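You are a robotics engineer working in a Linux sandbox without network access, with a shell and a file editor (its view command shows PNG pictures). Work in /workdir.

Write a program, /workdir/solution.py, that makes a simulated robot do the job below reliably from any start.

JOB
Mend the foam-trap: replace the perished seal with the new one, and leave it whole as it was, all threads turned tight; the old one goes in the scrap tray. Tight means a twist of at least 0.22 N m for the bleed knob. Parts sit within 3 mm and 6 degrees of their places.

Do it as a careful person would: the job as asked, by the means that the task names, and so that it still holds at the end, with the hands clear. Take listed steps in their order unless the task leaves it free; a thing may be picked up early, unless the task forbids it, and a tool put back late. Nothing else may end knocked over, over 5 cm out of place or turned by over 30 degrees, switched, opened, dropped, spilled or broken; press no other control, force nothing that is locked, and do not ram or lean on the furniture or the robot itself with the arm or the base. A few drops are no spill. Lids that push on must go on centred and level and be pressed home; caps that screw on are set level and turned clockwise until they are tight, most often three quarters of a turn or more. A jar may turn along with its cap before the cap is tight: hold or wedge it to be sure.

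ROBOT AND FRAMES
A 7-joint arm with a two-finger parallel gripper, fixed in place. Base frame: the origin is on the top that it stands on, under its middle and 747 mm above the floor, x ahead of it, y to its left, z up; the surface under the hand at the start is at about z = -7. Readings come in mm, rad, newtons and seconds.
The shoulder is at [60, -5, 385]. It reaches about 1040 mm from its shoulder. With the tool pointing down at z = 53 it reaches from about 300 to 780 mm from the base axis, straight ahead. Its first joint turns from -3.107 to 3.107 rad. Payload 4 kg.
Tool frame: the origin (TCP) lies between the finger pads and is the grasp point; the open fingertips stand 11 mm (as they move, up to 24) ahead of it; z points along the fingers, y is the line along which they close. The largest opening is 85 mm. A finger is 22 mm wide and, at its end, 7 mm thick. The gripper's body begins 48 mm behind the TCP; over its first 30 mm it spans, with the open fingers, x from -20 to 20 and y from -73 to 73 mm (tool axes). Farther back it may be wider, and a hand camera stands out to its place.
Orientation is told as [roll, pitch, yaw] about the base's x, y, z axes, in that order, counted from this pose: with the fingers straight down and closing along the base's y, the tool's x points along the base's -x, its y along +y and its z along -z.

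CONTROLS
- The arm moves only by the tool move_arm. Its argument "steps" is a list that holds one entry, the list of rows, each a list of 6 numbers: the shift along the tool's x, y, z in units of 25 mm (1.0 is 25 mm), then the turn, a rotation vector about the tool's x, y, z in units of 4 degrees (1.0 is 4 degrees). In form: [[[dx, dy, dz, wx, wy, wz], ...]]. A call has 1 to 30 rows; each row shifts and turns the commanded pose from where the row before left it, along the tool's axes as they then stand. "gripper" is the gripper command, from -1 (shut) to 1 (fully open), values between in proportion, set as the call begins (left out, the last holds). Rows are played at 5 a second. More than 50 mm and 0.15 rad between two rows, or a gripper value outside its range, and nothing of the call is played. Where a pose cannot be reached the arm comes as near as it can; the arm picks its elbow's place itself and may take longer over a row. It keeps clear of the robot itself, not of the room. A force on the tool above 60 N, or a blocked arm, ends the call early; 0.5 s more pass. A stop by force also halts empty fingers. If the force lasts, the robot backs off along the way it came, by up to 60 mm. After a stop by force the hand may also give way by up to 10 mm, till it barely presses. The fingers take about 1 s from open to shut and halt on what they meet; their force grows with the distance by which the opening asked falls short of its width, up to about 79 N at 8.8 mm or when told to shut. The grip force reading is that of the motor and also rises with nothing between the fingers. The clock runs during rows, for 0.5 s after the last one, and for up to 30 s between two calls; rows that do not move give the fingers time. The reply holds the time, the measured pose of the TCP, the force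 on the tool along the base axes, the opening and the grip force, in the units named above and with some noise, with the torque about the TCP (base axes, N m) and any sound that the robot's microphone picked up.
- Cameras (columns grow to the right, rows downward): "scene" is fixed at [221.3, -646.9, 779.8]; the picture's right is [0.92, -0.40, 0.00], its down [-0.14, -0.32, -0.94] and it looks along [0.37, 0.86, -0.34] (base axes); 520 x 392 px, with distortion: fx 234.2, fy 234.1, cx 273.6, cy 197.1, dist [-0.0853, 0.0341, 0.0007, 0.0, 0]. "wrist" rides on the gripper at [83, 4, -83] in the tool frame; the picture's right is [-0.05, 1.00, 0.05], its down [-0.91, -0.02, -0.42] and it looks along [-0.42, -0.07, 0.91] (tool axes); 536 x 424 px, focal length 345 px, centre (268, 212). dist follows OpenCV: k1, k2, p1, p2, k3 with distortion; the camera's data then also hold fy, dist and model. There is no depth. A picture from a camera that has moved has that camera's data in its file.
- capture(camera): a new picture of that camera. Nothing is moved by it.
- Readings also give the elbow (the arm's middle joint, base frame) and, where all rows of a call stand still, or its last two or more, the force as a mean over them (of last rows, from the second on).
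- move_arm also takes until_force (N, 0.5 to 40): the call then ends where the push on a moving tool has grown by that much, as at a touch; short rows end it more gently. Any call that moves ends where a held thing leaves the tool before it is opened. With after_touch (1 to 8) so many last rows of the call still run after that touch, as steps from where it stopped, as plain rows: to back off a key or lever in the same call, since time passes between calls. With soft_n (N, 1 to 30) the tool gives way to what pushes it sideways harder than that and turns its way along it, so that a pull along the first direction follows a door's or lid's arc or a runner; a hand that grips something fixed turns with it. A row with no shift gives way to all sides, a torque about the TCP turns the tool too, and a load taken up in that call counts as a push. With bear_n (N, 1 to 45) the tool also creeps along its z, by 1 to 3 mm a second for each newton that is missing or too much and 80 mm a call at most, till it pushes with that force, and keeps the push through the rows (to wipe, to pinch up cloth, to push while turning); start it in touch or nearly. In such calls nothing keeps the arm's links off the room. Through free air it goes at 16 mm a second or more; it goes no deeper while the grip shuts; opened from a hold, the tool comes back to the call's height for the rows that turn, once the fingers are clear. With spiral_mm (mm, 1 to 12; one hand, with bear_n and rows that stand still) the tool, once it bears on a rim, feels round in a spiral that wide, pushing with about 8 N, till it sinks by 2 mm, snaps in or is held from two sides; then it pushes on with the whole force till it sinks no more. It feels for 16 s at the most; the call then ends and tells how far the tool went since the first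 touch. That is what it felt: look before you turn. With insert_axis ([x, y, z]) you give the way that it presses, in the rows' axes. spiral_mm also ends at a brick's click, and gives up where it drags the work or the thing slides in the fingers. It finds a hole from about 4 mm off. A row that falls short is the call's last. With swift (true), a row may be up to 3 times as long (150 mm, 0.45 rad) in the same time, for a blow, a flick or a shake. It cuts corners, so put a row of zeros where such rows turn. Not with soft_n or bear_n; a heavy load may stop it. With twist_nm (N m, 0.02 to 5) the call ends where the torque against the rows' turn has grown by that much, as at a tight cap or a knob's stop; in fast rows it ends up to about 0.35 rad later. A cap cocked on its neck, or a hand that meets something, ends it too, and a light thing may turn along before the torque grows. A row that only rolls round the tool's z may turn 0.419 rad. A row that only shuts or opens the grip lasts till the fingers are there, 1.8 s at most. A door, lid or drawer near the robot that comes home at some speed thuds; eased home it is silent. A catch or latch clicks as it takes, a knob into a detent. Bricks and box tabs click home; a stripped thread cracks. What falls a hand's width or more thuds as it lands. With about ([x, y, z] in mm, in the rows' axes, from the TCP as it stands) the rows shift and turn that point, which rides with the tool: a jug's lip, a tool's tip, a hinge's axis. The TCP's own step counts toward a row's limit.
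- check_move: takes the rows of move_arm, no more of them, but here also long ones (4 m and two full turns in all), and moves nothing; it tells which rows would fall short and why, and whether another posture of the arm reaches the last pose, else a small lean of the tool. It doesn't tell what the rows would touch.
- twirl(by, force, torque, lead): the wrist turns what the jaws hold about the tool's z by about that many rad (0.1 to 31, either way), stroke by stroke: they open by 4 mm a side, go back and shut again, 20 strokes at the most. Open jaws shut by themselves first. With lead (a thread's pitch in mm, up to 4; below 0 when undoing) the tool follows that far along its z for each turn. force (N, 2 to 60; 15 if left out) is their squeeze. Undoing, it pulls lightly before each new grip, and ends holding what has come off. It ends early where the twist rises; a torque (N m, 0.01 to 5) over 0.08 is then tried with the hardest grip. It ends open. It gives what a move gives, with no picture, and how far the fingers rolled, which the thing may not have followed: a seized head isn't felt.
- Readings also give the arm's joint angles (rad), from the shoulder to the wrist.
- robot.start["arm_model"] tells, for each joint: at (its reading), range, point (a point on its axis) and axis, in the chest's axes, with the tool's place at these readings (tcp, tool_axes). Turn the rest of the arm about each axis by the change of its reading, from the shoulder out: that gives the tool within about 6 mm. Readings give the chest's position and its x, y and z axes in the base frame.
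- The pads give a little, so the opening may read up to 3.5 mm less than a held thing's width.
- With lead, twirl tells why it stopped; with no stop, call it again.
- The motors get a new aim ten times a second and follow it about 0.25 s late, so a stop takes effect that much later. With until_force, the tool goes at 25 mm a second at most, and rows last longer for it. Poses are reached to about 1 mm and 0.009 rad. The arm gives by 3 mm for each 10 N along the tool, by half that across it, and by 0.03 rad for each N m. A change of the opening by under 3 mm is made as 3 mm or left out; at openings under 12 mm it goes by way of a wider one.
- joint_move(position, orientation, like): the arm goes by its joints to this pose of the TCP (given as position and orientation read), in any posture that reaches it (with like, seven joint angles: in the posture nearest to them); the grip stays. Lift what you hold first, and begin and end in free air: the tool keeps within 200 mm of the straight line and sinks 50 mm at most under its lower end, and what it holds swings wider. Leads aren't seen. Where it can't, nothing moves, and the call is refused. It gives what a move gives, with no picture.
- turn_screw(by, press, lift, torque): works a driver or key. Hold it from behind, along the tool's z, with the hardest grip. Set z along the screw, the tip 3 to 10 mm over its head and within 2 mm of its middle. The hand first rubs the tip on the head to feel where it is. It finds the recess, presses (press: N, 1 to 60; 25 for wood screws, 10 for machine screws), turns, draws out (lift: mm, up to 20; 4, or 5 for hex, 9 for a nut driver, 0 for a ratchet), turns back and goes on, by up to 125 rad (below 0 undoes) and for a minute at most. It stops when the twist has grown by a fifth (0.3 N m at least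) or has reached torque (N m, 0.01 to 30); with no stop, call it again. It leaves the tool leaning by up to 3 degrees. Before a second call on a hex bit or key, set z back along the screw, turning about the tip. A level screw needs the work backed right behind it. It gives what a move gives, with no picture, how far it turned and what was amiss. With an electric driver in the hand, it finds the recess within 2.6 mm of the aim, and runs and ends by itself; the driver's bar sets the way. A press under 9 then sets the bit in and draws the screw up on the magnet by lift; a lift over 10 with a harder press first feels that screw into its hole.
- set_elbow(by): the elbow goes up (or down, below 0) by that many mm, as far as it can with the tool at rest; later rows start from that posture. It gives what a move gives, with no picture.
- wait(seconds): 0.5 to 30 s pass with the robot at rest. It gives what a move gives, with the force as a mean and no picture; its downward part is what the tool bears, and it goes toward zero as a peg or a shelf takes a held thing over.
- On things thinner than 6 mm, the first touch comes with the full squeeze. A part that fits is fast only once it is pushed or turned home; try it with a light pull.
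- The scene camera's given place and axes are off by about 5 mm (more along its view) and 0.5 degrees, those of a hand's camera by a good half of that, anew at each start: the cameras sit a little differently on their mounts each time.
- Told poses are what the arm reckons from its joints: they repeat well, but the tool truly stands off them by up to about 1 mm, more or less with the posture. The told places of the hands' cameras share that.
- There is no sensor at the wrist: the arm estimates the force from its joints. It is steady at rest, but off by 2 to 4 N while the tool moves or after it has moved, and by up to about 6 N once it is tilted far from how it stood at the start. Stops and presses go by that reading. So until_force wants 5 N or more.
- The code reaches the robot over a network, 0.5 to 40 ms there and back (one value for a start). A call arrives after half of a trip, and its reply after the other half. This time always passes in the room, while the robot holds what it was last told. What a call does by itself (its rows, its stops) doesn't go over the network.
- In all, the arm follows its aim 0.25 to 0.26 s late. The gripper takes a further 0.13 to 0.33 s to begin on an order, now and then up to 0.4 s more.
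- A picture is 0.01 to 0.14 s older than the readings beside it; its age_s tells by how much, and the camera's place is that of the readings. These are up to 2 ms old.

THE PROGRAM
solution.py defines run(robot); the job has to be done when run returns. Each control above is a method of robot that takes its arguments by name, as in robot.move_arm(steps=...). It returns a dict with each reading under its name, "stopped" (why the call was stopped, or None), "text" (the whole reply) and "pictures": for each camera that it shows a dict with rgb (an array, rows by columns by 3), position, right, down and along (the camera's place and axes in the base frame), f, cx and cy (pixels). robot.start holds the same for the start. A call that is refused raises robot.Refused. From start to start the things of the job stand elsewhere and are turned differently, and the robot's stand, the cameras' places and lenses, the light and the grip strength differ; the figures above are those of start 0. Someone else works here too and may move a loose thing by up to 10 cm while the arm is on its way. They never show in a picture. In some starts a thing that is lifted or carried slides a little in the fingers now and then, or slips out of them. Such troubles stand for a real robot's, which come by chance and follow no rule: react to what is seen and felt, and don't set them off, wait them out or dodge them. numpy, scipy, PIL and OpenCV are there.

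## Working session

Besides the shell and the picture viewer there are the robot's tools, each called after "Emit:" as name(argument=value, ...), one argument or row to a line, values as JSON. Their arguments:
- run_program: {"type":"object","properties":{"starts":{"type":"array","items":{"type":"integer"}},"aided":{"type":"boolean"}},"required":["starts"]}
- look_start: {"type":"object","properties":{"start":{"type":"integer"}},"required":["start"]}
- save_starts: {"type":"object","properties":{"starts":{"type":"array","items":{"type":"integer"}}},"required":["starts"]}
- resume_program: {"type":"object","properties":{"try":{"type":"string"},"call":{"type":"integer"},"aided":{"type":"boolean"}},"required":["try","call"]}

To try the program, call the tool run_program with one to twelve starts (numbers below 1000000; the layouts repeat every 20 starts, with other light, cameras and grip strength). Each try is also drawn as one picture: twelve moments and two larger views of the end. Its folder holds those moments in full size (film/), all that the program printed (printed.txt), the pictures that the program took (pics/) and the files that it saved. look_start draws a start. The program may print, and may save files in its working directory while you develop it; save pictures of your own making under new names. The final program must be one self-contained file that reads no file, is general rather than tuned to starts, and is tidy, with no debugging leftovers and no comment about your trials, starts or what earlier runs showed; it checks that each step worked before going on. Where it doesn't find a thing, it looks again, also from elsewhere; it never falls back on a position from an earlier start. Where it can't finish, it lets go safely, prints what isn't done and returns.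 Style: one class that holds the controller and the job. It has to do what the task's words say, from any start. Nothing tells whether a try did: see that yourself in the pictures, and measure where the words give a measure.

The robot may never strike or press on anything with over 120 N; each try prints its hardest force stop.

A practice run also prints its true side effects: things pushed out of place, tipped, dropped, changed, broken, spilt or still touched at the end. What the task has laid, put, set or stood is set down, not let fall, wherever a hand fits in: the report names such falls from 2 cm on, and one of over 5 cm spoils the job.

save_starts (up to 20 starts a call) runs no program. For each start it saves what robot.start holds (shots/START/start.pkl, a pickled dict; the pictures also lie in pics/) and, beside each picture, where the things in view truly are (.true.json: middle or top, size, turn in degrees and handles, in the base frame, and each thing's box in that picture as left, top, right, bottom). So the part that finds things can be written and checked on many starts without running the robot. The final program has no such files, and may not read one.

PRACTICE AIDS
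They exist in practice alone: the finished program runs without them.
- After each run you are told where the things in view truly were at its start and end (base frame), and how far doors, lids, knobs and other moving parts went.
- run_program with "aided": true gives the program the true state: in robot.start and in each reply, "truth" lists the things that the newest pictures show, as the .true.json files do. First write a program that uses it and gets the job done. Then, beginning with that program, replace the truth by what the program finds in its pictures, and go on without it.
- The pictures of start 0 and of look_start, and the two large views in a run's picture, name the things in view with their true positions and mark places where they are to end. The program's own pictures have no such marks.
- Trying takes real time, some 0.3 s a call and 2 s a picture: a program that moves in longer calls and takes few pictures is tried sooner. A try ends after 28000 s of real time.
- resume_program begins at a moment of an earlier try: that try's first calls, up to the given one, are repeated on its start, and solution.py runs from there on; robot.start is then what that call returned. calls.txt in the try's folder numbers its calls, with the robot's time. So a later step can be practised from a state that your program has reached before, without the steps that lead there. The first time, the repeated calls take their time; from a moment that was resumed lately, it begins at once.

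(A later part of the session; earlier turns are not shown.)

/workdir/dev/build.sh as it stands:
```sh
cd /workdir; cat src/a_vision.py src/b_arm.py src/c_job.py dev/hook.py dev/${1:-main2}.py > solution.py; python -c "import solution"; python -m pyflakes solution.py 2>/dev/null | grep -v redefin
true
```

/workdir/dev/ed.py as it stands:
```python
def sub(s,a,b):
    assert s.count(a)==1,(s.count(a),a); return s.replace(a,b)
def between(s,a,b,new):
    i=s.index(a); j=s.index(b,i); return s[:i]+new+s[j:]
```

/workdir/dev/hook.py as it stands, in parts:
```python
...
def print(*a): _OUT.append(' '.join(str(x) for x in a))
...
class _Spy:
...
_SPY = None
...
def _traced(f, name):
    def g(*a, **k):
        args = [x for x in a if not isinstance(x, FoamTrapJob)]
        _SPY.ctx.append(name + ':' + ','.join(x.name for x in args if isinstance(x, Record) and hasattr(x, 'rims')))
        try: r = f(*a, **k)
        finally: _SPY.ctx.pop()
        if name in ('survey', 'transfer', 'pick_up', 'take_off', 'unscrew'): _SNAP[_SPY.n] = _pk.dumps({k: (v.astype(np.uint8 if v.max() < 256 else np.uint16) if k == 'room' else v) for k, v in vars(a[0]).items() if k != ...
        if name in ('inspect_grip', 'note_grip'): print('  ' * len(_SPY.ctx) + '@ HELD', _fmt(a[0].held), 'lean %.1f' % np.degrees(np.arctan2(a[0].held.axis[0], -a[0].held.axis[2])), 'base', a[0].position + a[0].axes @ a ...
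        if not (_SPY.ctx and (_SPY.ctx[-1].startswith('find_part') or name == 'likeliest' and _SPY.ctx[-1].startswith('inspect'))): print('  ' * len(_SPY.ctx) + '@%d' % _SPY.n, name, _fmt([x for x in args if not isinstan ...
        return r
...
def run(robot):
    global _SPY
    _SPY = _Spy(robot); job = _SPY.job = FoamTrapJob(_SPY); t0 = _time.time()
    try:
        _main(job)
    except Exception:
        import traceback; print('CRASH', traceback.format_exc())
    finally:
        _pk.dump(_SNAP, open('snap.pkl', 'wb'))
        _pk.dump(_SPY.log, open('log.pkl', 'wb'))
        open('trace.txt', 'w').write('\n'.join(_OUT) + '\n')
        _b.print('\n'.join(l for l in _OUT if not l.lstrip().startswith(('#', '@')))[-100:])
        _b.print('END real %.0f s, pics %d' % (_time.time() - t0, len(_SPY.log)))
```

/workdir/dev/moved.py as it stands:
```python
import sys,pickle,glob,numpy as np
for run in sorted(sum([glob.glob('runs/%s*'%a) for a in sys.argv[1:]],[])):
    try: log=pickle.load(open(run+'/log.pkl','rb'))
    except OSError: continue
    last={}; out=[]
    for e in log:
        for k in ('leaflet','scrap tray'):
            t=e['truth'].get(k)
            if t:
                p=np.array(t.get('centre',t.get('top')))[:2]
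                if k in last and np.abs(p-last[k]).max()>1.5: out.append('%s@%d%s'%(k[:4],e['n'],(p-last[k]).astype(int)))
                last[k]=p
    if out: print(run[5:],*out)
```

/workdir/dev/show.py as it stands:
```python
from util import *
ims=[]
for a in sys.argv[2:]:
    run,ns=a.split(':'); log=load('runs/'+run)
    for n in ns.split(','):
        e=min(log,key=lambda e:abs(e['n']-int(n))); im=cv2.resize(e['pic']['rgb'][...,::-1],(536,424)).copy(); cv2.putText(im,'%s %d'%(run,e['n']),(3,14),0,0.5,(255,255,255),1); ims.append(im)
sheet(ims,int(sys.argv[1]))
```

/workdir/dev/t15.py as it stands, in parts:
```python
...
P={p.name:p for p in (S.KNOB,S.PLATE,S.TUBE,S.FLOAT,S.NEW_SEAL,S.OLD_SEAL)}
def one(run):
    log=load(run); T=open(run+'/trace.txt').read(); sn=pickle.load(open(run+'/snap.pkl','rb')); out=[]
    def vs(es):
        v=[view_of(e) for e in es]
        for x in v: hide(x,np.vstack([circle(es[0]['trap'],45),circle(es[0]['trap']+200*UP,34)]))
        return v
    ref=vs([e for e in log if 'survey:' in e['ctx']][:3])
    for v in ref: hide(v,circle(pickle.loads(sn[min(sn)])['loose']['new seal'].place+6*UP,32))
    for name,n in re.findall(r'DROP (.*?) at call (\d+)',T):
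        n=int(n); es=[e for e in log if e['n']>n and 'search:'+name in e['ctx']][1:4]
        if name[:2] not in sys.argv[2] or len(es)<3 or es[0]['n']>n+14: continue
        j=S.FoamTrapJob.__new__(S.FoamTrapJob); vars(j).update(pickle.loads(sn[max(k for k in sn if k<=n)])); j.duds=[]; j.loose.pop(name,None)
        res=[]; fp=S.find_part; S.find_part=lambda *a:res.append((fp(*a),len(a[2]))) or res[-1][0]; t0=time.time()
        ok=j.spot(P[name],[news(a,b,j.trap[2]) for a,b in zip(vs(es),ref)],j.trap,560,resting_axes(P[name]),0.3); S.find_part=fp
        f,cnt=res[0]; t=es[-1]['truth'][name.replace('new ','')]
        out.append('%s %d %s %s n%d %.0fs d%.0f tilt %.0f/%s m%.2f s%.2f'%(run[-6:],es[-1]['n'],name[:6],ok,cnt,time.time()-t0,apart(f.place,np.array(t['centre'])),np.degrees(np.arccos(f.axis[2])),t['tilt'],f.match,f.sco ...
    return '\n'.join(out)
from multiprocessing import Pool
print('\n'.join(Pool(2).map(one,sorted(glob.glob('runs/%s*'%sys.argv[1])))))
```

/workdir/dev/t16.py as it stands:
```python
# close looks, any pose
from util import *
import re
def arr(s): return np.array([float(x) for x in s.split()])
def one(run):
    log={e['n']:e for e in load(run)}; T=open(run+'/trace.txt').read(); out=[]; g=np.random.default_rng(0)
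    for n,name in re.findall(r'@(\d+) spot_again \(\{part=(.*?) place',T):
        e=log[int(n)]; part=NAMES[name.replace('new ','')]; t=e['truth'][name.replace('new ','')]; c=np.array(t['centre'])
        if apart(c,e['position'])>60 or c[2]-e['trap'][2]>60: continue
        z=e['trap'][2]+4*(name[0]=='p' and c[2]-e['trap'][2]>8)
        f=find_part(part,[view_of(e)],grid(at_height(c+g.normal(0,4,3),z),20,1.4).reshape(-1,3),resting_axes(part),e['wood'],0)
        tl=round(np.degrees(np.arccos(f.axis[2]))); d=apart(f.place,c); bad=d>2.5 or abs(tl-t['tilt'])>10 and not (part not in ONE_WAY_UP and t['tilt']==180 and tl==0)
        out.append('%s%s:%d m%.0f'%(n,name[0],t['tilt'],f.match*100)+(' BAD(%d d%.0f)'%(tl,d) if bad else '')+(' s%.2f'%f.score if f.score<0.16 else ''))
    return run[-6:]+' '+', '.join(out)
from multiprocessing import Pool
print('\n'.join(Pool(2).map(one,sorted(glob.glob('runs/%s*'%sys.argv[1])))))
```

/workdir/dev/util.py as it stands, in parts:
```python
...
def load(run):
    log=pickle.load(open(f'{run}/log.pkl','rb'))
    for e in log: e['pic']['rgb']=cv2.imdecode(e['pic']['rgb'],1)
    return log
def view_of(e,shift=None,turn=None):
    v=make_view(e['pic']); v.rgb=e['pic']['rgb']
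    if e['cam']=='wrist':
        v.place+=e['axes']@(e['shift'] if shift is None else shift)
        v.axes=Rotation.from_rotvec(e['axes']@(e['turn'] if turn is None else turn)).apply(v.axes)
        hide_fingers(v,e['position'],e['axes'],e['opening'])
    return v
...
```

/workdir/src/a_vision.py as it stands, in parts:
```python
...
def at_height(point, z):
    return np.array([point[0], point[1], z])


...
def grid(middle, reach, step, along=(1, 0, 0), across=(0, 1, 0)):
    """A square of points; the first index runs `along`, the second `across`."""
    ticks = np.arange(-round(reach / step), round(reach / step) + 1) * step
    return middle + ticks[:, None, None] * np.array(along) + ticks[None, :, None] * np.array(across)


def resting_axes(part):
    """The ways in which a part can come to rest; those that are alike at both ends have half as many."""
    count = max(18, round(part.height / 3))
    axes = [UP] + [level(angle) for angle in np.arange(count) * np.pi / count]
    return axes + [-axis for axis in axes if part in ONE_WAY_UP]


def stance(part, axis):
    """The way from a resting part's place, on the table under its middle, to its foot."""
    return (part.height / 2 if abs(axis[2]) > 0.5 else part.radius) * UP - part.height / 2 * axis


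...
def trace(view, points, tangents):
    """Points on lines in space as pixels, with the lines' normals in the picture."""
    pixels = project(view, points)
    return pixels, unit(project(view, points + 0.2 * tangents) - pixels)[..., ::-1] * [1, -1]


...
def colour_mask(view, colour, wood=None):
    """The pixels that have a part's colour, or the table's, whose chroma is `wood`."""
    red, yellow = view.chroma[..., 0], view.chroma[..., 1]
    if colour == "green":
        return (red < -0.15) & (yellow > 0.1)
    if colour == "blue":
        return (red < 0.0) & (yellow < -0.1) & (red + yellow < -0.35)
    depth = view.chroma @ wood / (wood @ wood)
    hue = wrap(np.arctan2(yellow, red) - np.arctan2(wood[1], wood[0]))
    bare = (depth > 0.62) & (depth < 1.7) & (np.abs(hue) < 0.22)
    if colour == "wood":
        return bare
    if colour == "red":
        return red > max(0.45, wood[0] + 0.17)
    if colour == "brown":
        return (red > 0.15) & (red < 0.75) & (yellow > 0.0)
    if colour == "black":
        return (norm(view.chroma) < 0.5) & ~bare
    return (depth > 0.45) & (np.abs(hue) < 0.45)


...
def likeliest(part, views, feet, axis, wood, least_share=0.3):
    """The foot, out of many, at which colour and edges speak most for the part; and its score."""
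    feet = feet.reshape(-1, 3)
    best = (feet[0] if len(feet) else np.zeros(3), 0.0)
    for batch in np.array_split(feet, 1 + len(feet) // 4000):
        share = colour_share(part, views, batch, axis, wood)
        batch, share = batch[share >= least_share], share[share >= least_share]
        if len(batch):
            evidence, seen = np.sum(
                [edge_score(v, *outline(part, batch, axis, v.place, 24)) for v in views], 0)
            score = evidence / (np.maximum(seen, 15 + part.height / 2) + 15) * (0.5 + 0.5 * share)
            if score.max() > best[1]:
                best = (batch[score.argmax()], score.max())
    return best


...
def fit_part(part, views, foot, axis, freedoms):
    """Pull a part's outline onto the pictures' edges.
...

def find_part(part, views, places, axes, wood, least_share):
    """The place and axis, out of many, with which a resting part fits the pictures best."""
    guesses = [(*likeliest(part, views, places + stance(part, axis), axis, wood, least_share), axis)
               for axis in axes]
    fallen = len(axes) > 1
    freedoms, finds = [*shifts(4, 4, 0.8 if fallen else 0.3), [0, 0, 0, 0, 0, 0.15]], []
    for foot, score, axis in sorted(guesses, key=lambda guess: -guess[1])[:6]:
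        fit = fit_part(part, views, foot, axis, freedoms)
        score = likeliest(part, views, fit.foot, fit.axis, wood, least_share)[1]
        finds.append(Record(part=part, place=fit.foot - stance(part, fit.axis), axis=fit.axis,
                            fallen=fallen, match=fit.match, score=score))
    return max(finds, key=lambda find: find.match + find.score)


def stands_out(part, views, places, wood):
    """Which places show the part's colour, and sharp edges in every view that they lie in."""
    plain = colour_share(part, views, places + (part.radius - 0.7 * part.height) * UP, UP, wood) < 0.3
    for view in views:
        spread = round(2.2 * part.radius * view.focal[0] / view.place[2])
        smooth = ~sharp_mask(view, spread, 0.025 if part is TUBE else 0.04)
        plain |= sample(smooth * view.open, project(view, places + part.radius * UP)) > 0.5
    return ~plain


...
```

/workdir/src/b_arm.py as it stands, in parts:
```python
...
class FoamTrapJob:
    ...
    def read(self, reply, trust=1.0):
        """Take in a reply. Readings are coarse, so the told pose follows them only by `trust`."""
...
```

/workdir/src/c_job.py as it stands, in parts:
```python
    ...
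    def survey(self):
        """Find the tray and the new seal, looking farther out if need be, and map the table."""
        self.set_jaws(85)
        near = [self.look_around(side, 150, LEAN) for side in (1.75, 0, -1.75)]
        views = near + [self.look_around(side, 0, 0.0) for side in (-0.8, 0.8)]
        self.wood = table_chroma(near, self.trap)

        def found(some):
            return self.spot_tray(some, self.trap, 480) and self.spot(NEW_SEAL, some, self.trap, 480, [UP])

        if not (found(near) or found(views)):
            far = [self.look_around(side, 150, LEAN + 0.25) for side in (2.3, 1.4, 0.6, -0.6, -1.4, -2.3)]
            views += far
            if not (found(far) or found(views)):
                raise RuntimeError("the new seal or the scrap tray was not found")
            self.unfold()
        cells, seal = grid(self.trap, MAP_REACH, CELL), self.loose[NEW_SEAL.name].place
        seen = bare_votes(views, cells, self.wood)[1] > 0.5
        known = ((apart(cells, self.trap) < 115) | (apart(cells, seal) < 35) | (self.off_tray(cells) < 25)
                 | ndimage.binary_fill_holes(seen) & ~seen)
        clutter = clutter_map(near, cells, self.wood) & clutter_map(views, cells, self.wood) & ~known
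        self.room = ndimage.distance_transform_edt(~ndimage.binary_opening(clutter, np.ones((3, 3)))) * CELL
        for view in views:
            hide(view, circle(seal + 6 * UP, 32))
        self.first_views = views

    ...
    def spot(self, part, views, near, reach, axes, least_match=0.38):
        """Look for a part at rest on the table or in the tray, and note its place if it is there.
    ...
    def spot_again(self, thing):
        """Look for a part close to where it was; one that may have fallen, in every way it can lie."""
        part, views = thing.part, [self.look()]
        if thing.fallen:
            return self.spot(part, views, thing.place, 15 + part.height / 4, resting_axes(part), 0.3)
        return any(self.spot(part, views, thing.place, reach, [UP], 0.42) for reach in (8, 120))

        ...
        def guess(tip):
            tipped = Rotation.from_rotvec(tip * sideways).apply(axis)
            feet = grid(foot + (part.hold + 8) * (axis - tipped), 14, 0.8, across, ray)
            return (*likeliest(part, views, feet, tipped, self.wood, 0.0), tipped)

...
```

```bash
cd /workdir && python dev/rec.py 022; python dev/moved.py 022
```

```text
022_start10
    bleed knob 89:W0/180 m52 93:180/180 m83 98:180/180 m78 111:90/90 m60 115:90/90 m80 127:0/0 m64 132:0/0 m79 142:0/0 m78 => OK
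    top plate 176:W0/0 m73 180:0/0 m90 190:0/0 m90 => OK
    sight tube 217:W90/90 d110 m22 221:no90/90 d134 m25 237:Wno90/90 d57 m19 248:Wno90/90 d69 m18 => FAILED the sight tube is lost 248  TRUE [632.  29. -36.] tilt 90
    float 281:W90/90 m52 285:90/90 m65 306:W0/0 m59 310:0/0 m82 320:0/0 m82 => OK
    perished seal 351:W90/90 m47 355:90/90 m86 !the fingers met someth 373:W90/90 m50 377:90/90 m81 388:90/90 m85 392:90/90 m77 403:0/90 m71 407:0/90 m84 419:0/180 m77 => OK
    new seal 450:W0/0 m73 455:0/0 m81 470:0/0 m80 475:0/0 m66 => OK
022_start11
    bleed knob 93:Wno0/90 d2640 m00 104:Wno0/90 d2640 m00 => FAILED the bleed knob is lost 104  TRUE [  823. -2508.  -743.] tilt 90
    top plate 135:W0/0 d3 m80 139:0/0 m88 149:0/0 m90 => OK
    sight tube 181:W90/90 d48 m26 186:90/90 m60 190:90/90 m57 203:0/90 d183 m78 207:0/90 d183 m76 217:0/180 m70 => OK
    float 249:W0/0 d3 m75 253:0/0 m85 263:0/0 m83 => OK
    perished seal 294:W0/0 d4 m76 => OK
    new seal 326:W0/17 d3 m51 331:90/17 m42 337:0/17 m35 343:90/17 d3 m37 348:90/17 d3 m34 353:90/17 d4 m33 358:90/17 d5 m32 363:90/17 m53 369:0/17 m38 375:90/17 d3 m38 380:90/17 m35 385:90/17 d5 m32 390:0/17 m35 => FAILED the new seal could not be picked up 390  TRUE [480. 312.  -2.] tilt 17
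022_start12
    bleed knob 116:Wno0/90 d1576 m00 127:Wno0/90 d1576 m00 => FAILED the bleed knob is lost 127  TRUE [-1218. -1000.  -739.] tilt 90
    top plate 156:W0/0 m57 160:0/0 m84 170:0/0 m87 => OK
    sight tube 199:W90/90 d16 m26 204:90/90 d29 m46 209:90/90 m72 214:90/90 d28 m47 219:90/90 m72 224:90/90 d29 m46 229:90/90 m70 234:90/90 d28 m45 239:90/90 m72 244:90/90 d29 m48 249:90/90 m70 254:90/90 d27 m47 259:90/90 m73 => FAILED the sight tube could not be picked up 259  TRUE [185. 348. -34.] tilt 90
    float 296:W90/90 m50 300:90/90 m64 310:0/0 m80 314:0/0 m83 324:0/0 m82 => OK
    perished seal 355:W0/153 m40 359:0/153 m52 373:0/154 d5 m68 => OK
    new seal 403:W0/180 m55 407:0/180 m74 => OK
022_start15 scra@349[ 4 -3]Traceback (most recent call last):
  File "/workdir/dev/rec.py", line 5, in <module>
    L=open(run+'/trace.txt').read().split('\n'); out=None; print(run[5:])
      ~~~~^^^^^^^^^^^^^^^^^^
FileNotFoundError: [Errno 2] No such file or directory: 'runs/022_start13/trace.txt'
```

```bash
cd /workdir && python dev/rec.py 022_start9 022_start14 022_start15 022_start18; ls runs/022_start13; tail -c 600 runs/022_start13/printed.txt; tail -3 runs/022_start13/calls.txt
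```

```text
022_start14
    bleed knob 83:W180/180 m76 87:180/180 m71 99:90/90 m47 103:90/90 m78 113:0/0 m60 117:0/0 m78 127:0/0 m77 => OK
    top plate 156:W0/0 m89 160:0/0 m91 170:0/0 m90 => OK
    sight tube 199:W90/77 d4 m34 203:90/77 d4 m36 213:0/0 m76 217:0/0 m78 227:0/0 m68 => OK
    float 254:W90/90 m46 258:90/90 m64 270:0/90 d173 m52 274:0/90 d173 m69 284:0/90 d173 m62 => OK
    perished seal 318:W0/0 d165 m86 324:0/0 d165 m73 338:0/0 d337 m65 => OK
    new seal 372:W0/0 d41 m57 376:0/0 d41 m70 => OK
022_start15
    bleed knob 82:W0/0 d128 m64 86:180/0 d129 m60 90:180/0 d129 m60 103:90/90 m53 107:90/90 m72 117:0/0 m64 121:0/0 m74 131:0/0 m77 => OK
    top plate 157:W0/12 m47 161:0/12 m46 172:0/0 m91 => OK
    sight tube 198:W0/0 m57 202:0/0 m69 212:0/0 m69 => OK
    float 241:W90/90 m56 245:90/90 m82 256:90/90 m74 260:90/90 m67 270:0/0 m82 274:0/0 m75 284:0/0 m74 => OK
    perished seal 316:W0/180 m63 320:0/180 m73 !the fingers met someth 337:W0/180 m59 341:0/180 m65 354:0/180 m66 => OK
    new seal SHORT SHORT SHORT 399:W0/0 m61 SHORT SHORT => FAILED the arm does not reach where it has to 412  TRUE [141.  61.  -7.] tilt 0
022_start18
    bleed knob 89:W0/41 m49 93:90/41 m42 97:90/41 d7 m36 101:90/41 d6 m33 114:0/0 m70 118:0/0 m73 128:0/0 m76 => OK
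    top plate 154:W0/0 m50 158:0/0 m90 172:0/0 m92 => OK
    sight tube 197:W90/90 m43 SHORT SHORT => FAILED the arm does not reach where it has to 206  TRUE [ 89. 892. -36.] tilt 90
    float 238:W0/0 d386 m61 242:0/0 d390 m85 255:0/0 d174 m78 => OK
    perished seal 282:W90/0 d300 m63 286:90/0 d301 m87 297:90/0 d260 m80 302:90/0 d260 m79 316:0/0 d262 m60 320:0/0 d262 m78 332:0/0 d238 m71 => OK
    new seal SHORT 363:W0/0 d121 m52 367:0/0 d123 m71 => OK
022_start9
    bleed knob 94:W0/0 d403 m63 98:180/0 d406 m74 102:180/0 d406 m74 115:90/90 m58 119:90/90 m79 129:0/0 m88 134:0/0 m77 144:0/0 m77 => OK
    top plate 170:W0/180 d4 m48 174:180/180 m86 178:180/180 m77 188:90/90 d3 m40 192:90/90 m71 202:90/90 d18 m33 206:90/90 m90 211:90/90 m92 225:0/0 m85 230:0/0 m92 240:0/0 m90 => OK
    sight tube 268:W90/90 d4 m35 272:90/90 m66 282:90/90 m67 286:90/90 m63 298:0/0 m80 302:0/0 m66 312:0/0 m49 => OK
    float 343:W90/90 m30 349:90/90 m74 361:0/0 m74 365:0/0 m81 375:0/0 m77 => OK
    perished seal 403:W90/90 d3 m34 407:90/90 m85 411:90/90 m82 415:90/90 m82 428:90/90 m84 433:90/90 m88 443:90/90 m87 447:90/90 m79 458:0/90 d3 m81 463:0/90 d3 m68 475:0/180 m74 => OK
    new seal 506:Wno0/180 d536 m00 517:Wno0/180 d536 m00 => FAILED the new seal is lost 517  TRUE [533. -61.  14.] tilt 180
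calls.txt
film
film.png
pics
printed.txt
solution.py
337 807.9 s move_arm
338 808.6 s move_arm
339 809.3 s move_arm
```

```bash
cd /workdir && free -m; cat /sys/fs/cgroup/memory.max /sys/fs/cgroup/memory.peak 2>/dev/null; cat /sys/fs/cgroup/memory.events 2>/dev/null; df -h /workdir | tail -1; du -sh runs; python dev/show.py 3 022_start10:221,211 022_start12:204,209 022_start11:337 022_start9:502
```

```text
               total        used        free      shared  buff/cache   available
Mem:            3984         338        3541          13         331        3646
Swap:              0           0           0
/dev/vda        252G  6.8G   75G   9% /
5.4G	runs
```

View /workdir/dev/t.png

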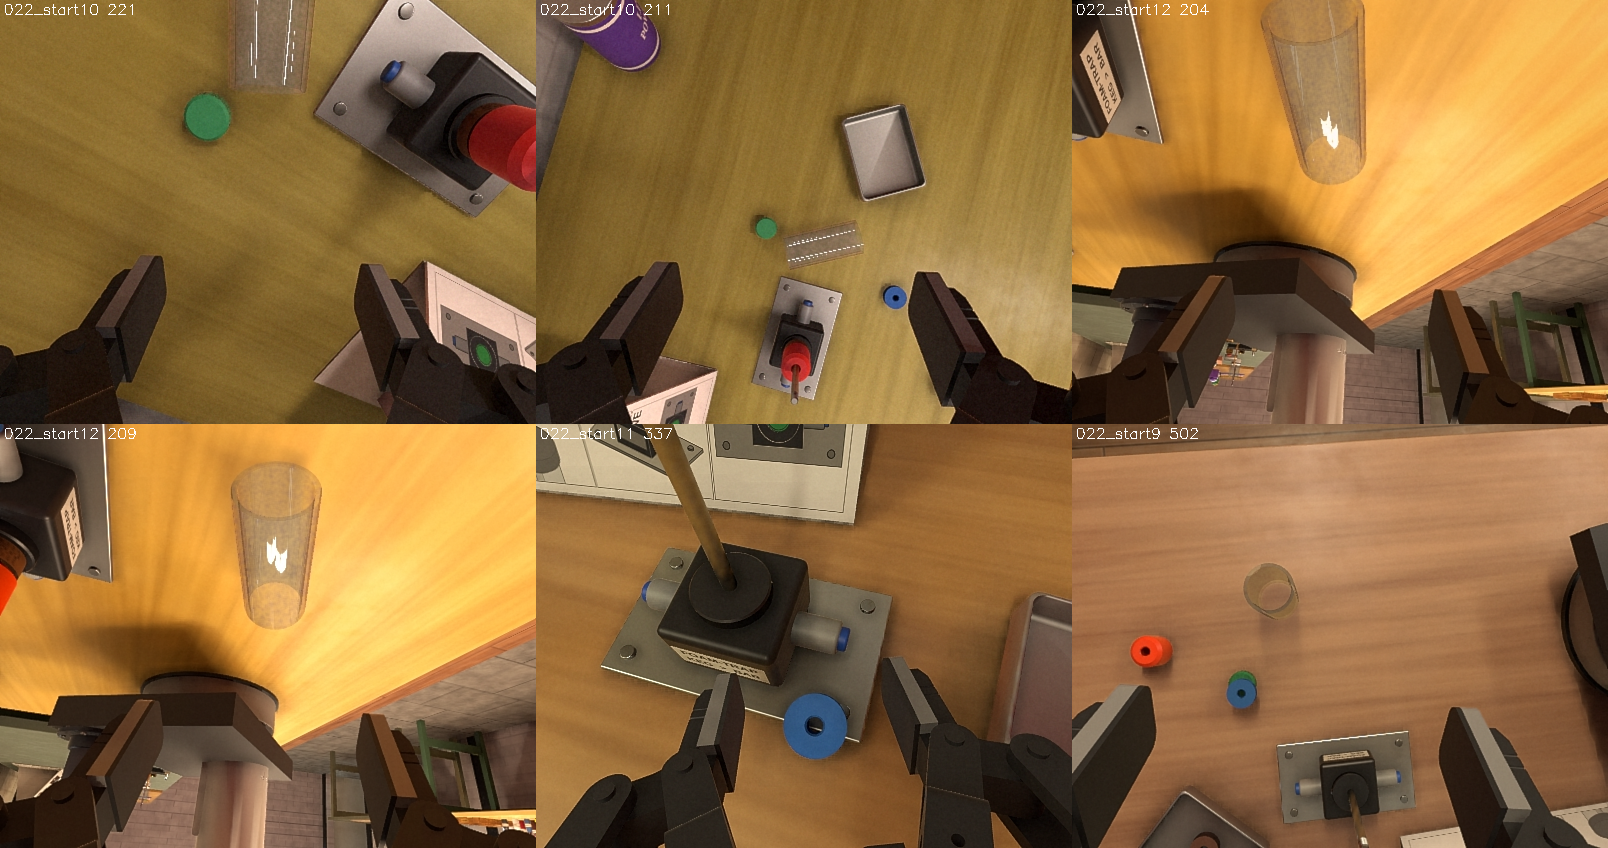

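```bash
cd /workdir && (dmesg 2>/dev/null | grep -i -e "killed process" | tail -3); python - <<'E'
import sys,re; sys.path.insert(0,'dev')
from ed import *
s=open('dev/rec.py').read(); s=s.replace("    L=open(run","    if not glob.glob(run+'/trace.txt'): continue\n    L=open(run"); open('dev/rec.py','w').write(s)
s=open('dev/t15.py').read()
s=s.replace("in e['ctx']][:3])","in e['ctx']][:5])").replace("[1:4]","[1:1+len(ref)]").replace("resting_axes(P[name]),0.3)","resting_axes(P[name]),0.22)").replace("glob.glob('runs/%s*'%sys.argv[1])","[r[:-10] for r in glob.glob('runs/%s*/trace.txt'%sys.argv[1])]")
s=s.replace("    return '\\n'.join(out)","    import resource; return '\\n'.join(out)+' RSS %d'%(resource.getrusage(0).ru_maxrss/1000)")
open('dev/t15.py','w').write(s)
E
ls -la runs/022_start9/*.pkl
```

```text
-rw-r--r-- 1 agent agent  27856568 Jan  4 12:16 runs/022_start9/log.pkl
-rw-r--r-- 1 agent agent 494273124 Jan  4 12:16 runs/022_start9/snap.pkl
```

```bash
cd /workdir && python - <<'E'
import sys,re,glob,pickle; sys.path.insert(0,'dev')
from ed import *
s=open('dev/hook.py').read()
s=sub(s,"if k != 'robot' and not callable(v)","if k not in ('robot', 'first_views') and not callable(v)")
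s=sub(s,"_b.print('END real %.0f s, pics %d' % (_time.time() - t0, len(_SPY.log))","_b.print('END %.0f s %d MB' % (_time.time() - t0, __import__('resource').getrusage(0).ru_maxrss / 1000)")
open('dev/hook.py','w').write(s)
for f in glob.glob('runs/022*/snap.pkl'):
    d=pickle.load(open(f,'rb'))
    for k in d:
        x=pickle.loads(d[k]); x.pop('first_views',None); d[k]=pickle.dumps(x)
    pickle.dump(d,open(f,'wb'))
s=open('src/a_vision.py').read()
s=sub(s,"len(feet) // 4000","len(feet) // 1500")
s=sub(s,"    return (depth > 0.45) & (np.abs(hue) < 0.45)","    return (depth > 0.25) & (np.abs(hue) < 1.0)")
s=between(s,"def find_part","def stands_out",'''def find_part(part, views, places, axes, wood, least_share):
    """The place and axis, out of many, with which a resting part fits the pictures best.

    One that may have fallen can also be propped on something, if that fits clearly better.
    """
    guesses = [(*likeliest(part, views, places + stance(part, axis), axis, wood, least_share), axis)
               for axis in axes]
    fallen, finds = len(axes) > 1, []
    flat, propped = np.diag([4, 4, 0.4, 0, 0, 0.15]), np.diag([4, 4, 3, 0.2, 0.2, 0.15])
    for foot, _, axis in sorted(guesses, key=lambda guess: -guess[1])[:8]:
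        for freedoms, handicap in ((flat, 0.0), (propped, 0.2))[:1 + fallen]:
            fit = fit_part(part, views, foot, axis, freedoms)
            score = likeliest(part, views, fit.foot, fit.axis, wood, least_share)[1]
            finds.append(Record(part=part, place=fit.foot - stance(part, fit.axis), axis=fit.axis,
                                fallen=fallen, match=fit.match, score=score, handicap=handicap))
    return max(finds, key=lambda find: find.match + find.score - find.handicap)


''')
open('src/a_vision.py','w').write(s)
s=open('src/c_job.py').read()
s=sub(s,"""            return self.spot(part, views, thing.place, 15 + part.height / 4, resting_axes(part), 0.3)
""","""            return any(self.spot(part, views, thing.place, reach, resting_axes(part), least_match)
                       for reach, least_match in ((4, 0.55), (15 + part.height / 4, 0.3)))
""")
open('src/c_job.py','w').write(s)
s=open('dev/t16.py').read()
s=s.replace("glob.glob('runs/%s*'%sys.argv[1])","[r[:-10] for r in glob.glob('runs/%s*/trace.txt'%sys.argv[1])]")
s=s.replace("        f=find_part(part,[view_of(e)],grid(at_height(c+g.normal(0,4,3),z),20,1.4).reshape(-1,3),resting_axes(part),e['wood'],0)\n",
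"""        for reach in (4,15+part.height/4):
            f=find_part(part,[view_of(e)],grid(at_height(c+g.normal(0,2,3),z),reach,1.4).reshape(-1,3),resting_axes(part),e['wood'],0)
            if f.match>0.55: break
""").replace("        out.append('%s%s","        if bad or f.match<0.55 or f.handicap or t['tilt']%90: out.append('P'*(f.handicap>0)+'%s%s")
open('dev/t16.py','w').write(s)
E
python dev/t16.py 022; python dev/t15.py 022 si
```

```text
tart10 P388p:90 m84, P392p:90 m78, 403p:90 m59 BAD(0 d3), 407p:90 m81 BAD(0 d1)
tart11 P331n:17 m54 BAD(87 d2), P337n:17 m69, P343n:17 m58, P348n:17 m86, P353n:17 m89, P358n:17 m88, 363n:17 m53 BAD(90 d2), P369n:17 m65 BAD(6 d3), P375n:17 m55, P380n:17 m72, P385n:17 m89, P390n:17 m67
tart12 359p:153 m58 BAD(0 d1)
tart14 99b:90 m45, 203s:77 m41 BAD(90 d3), 342n:0 m67 BAD(0 d4), 346n:0 m65 BAD(0 d4), 376n:0 m23 BAD(90 d29) s0.07
tart15 103b:90 m51, P161t:12 m82
tart18 93b:41 m40 BAD(90 d1), 97b:41 m41 BAD(90 d2), 101b:41 m39 BAD(0 d7)
start9 P188t:90 m80, P312s:0 m72, P433p:90 m86, P443p:90 m86, P447p:90 m80, P458p:90 m72 BAD(5 d3), 463p:90 m60 BAD(0 d4)
tart10 217 sight  True n24935 106s d0 tilt 90/90 m0.52 s0.23 RSS 269
tart11 181 sight  True n3981 18s d48 tilt 90/90 m0.26 s0.16 [495. 234.  -7.] vs [510.0, 279.0, 18.0] RSS 248
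tart12 199 sight  True n5074 23s d1 tilt 90/90 m0.61 s0.29 RSS 248
tart14 199 sight  True n7632 34s d3 tilt 89/77 m0.48 s0.23 RSS 257
tart15 198 sight  True n9581 41s d1 tilt 0/0 m0.54 s0.28 RSS 257
tart18 197 sight  True n22230 92s d2 tilt 90/90 m0.43 s0.17 RSS 269
start9 268 sight  True n6492 28s d4 tilt 90/90 m0.36 s0.13 RSS 269
```

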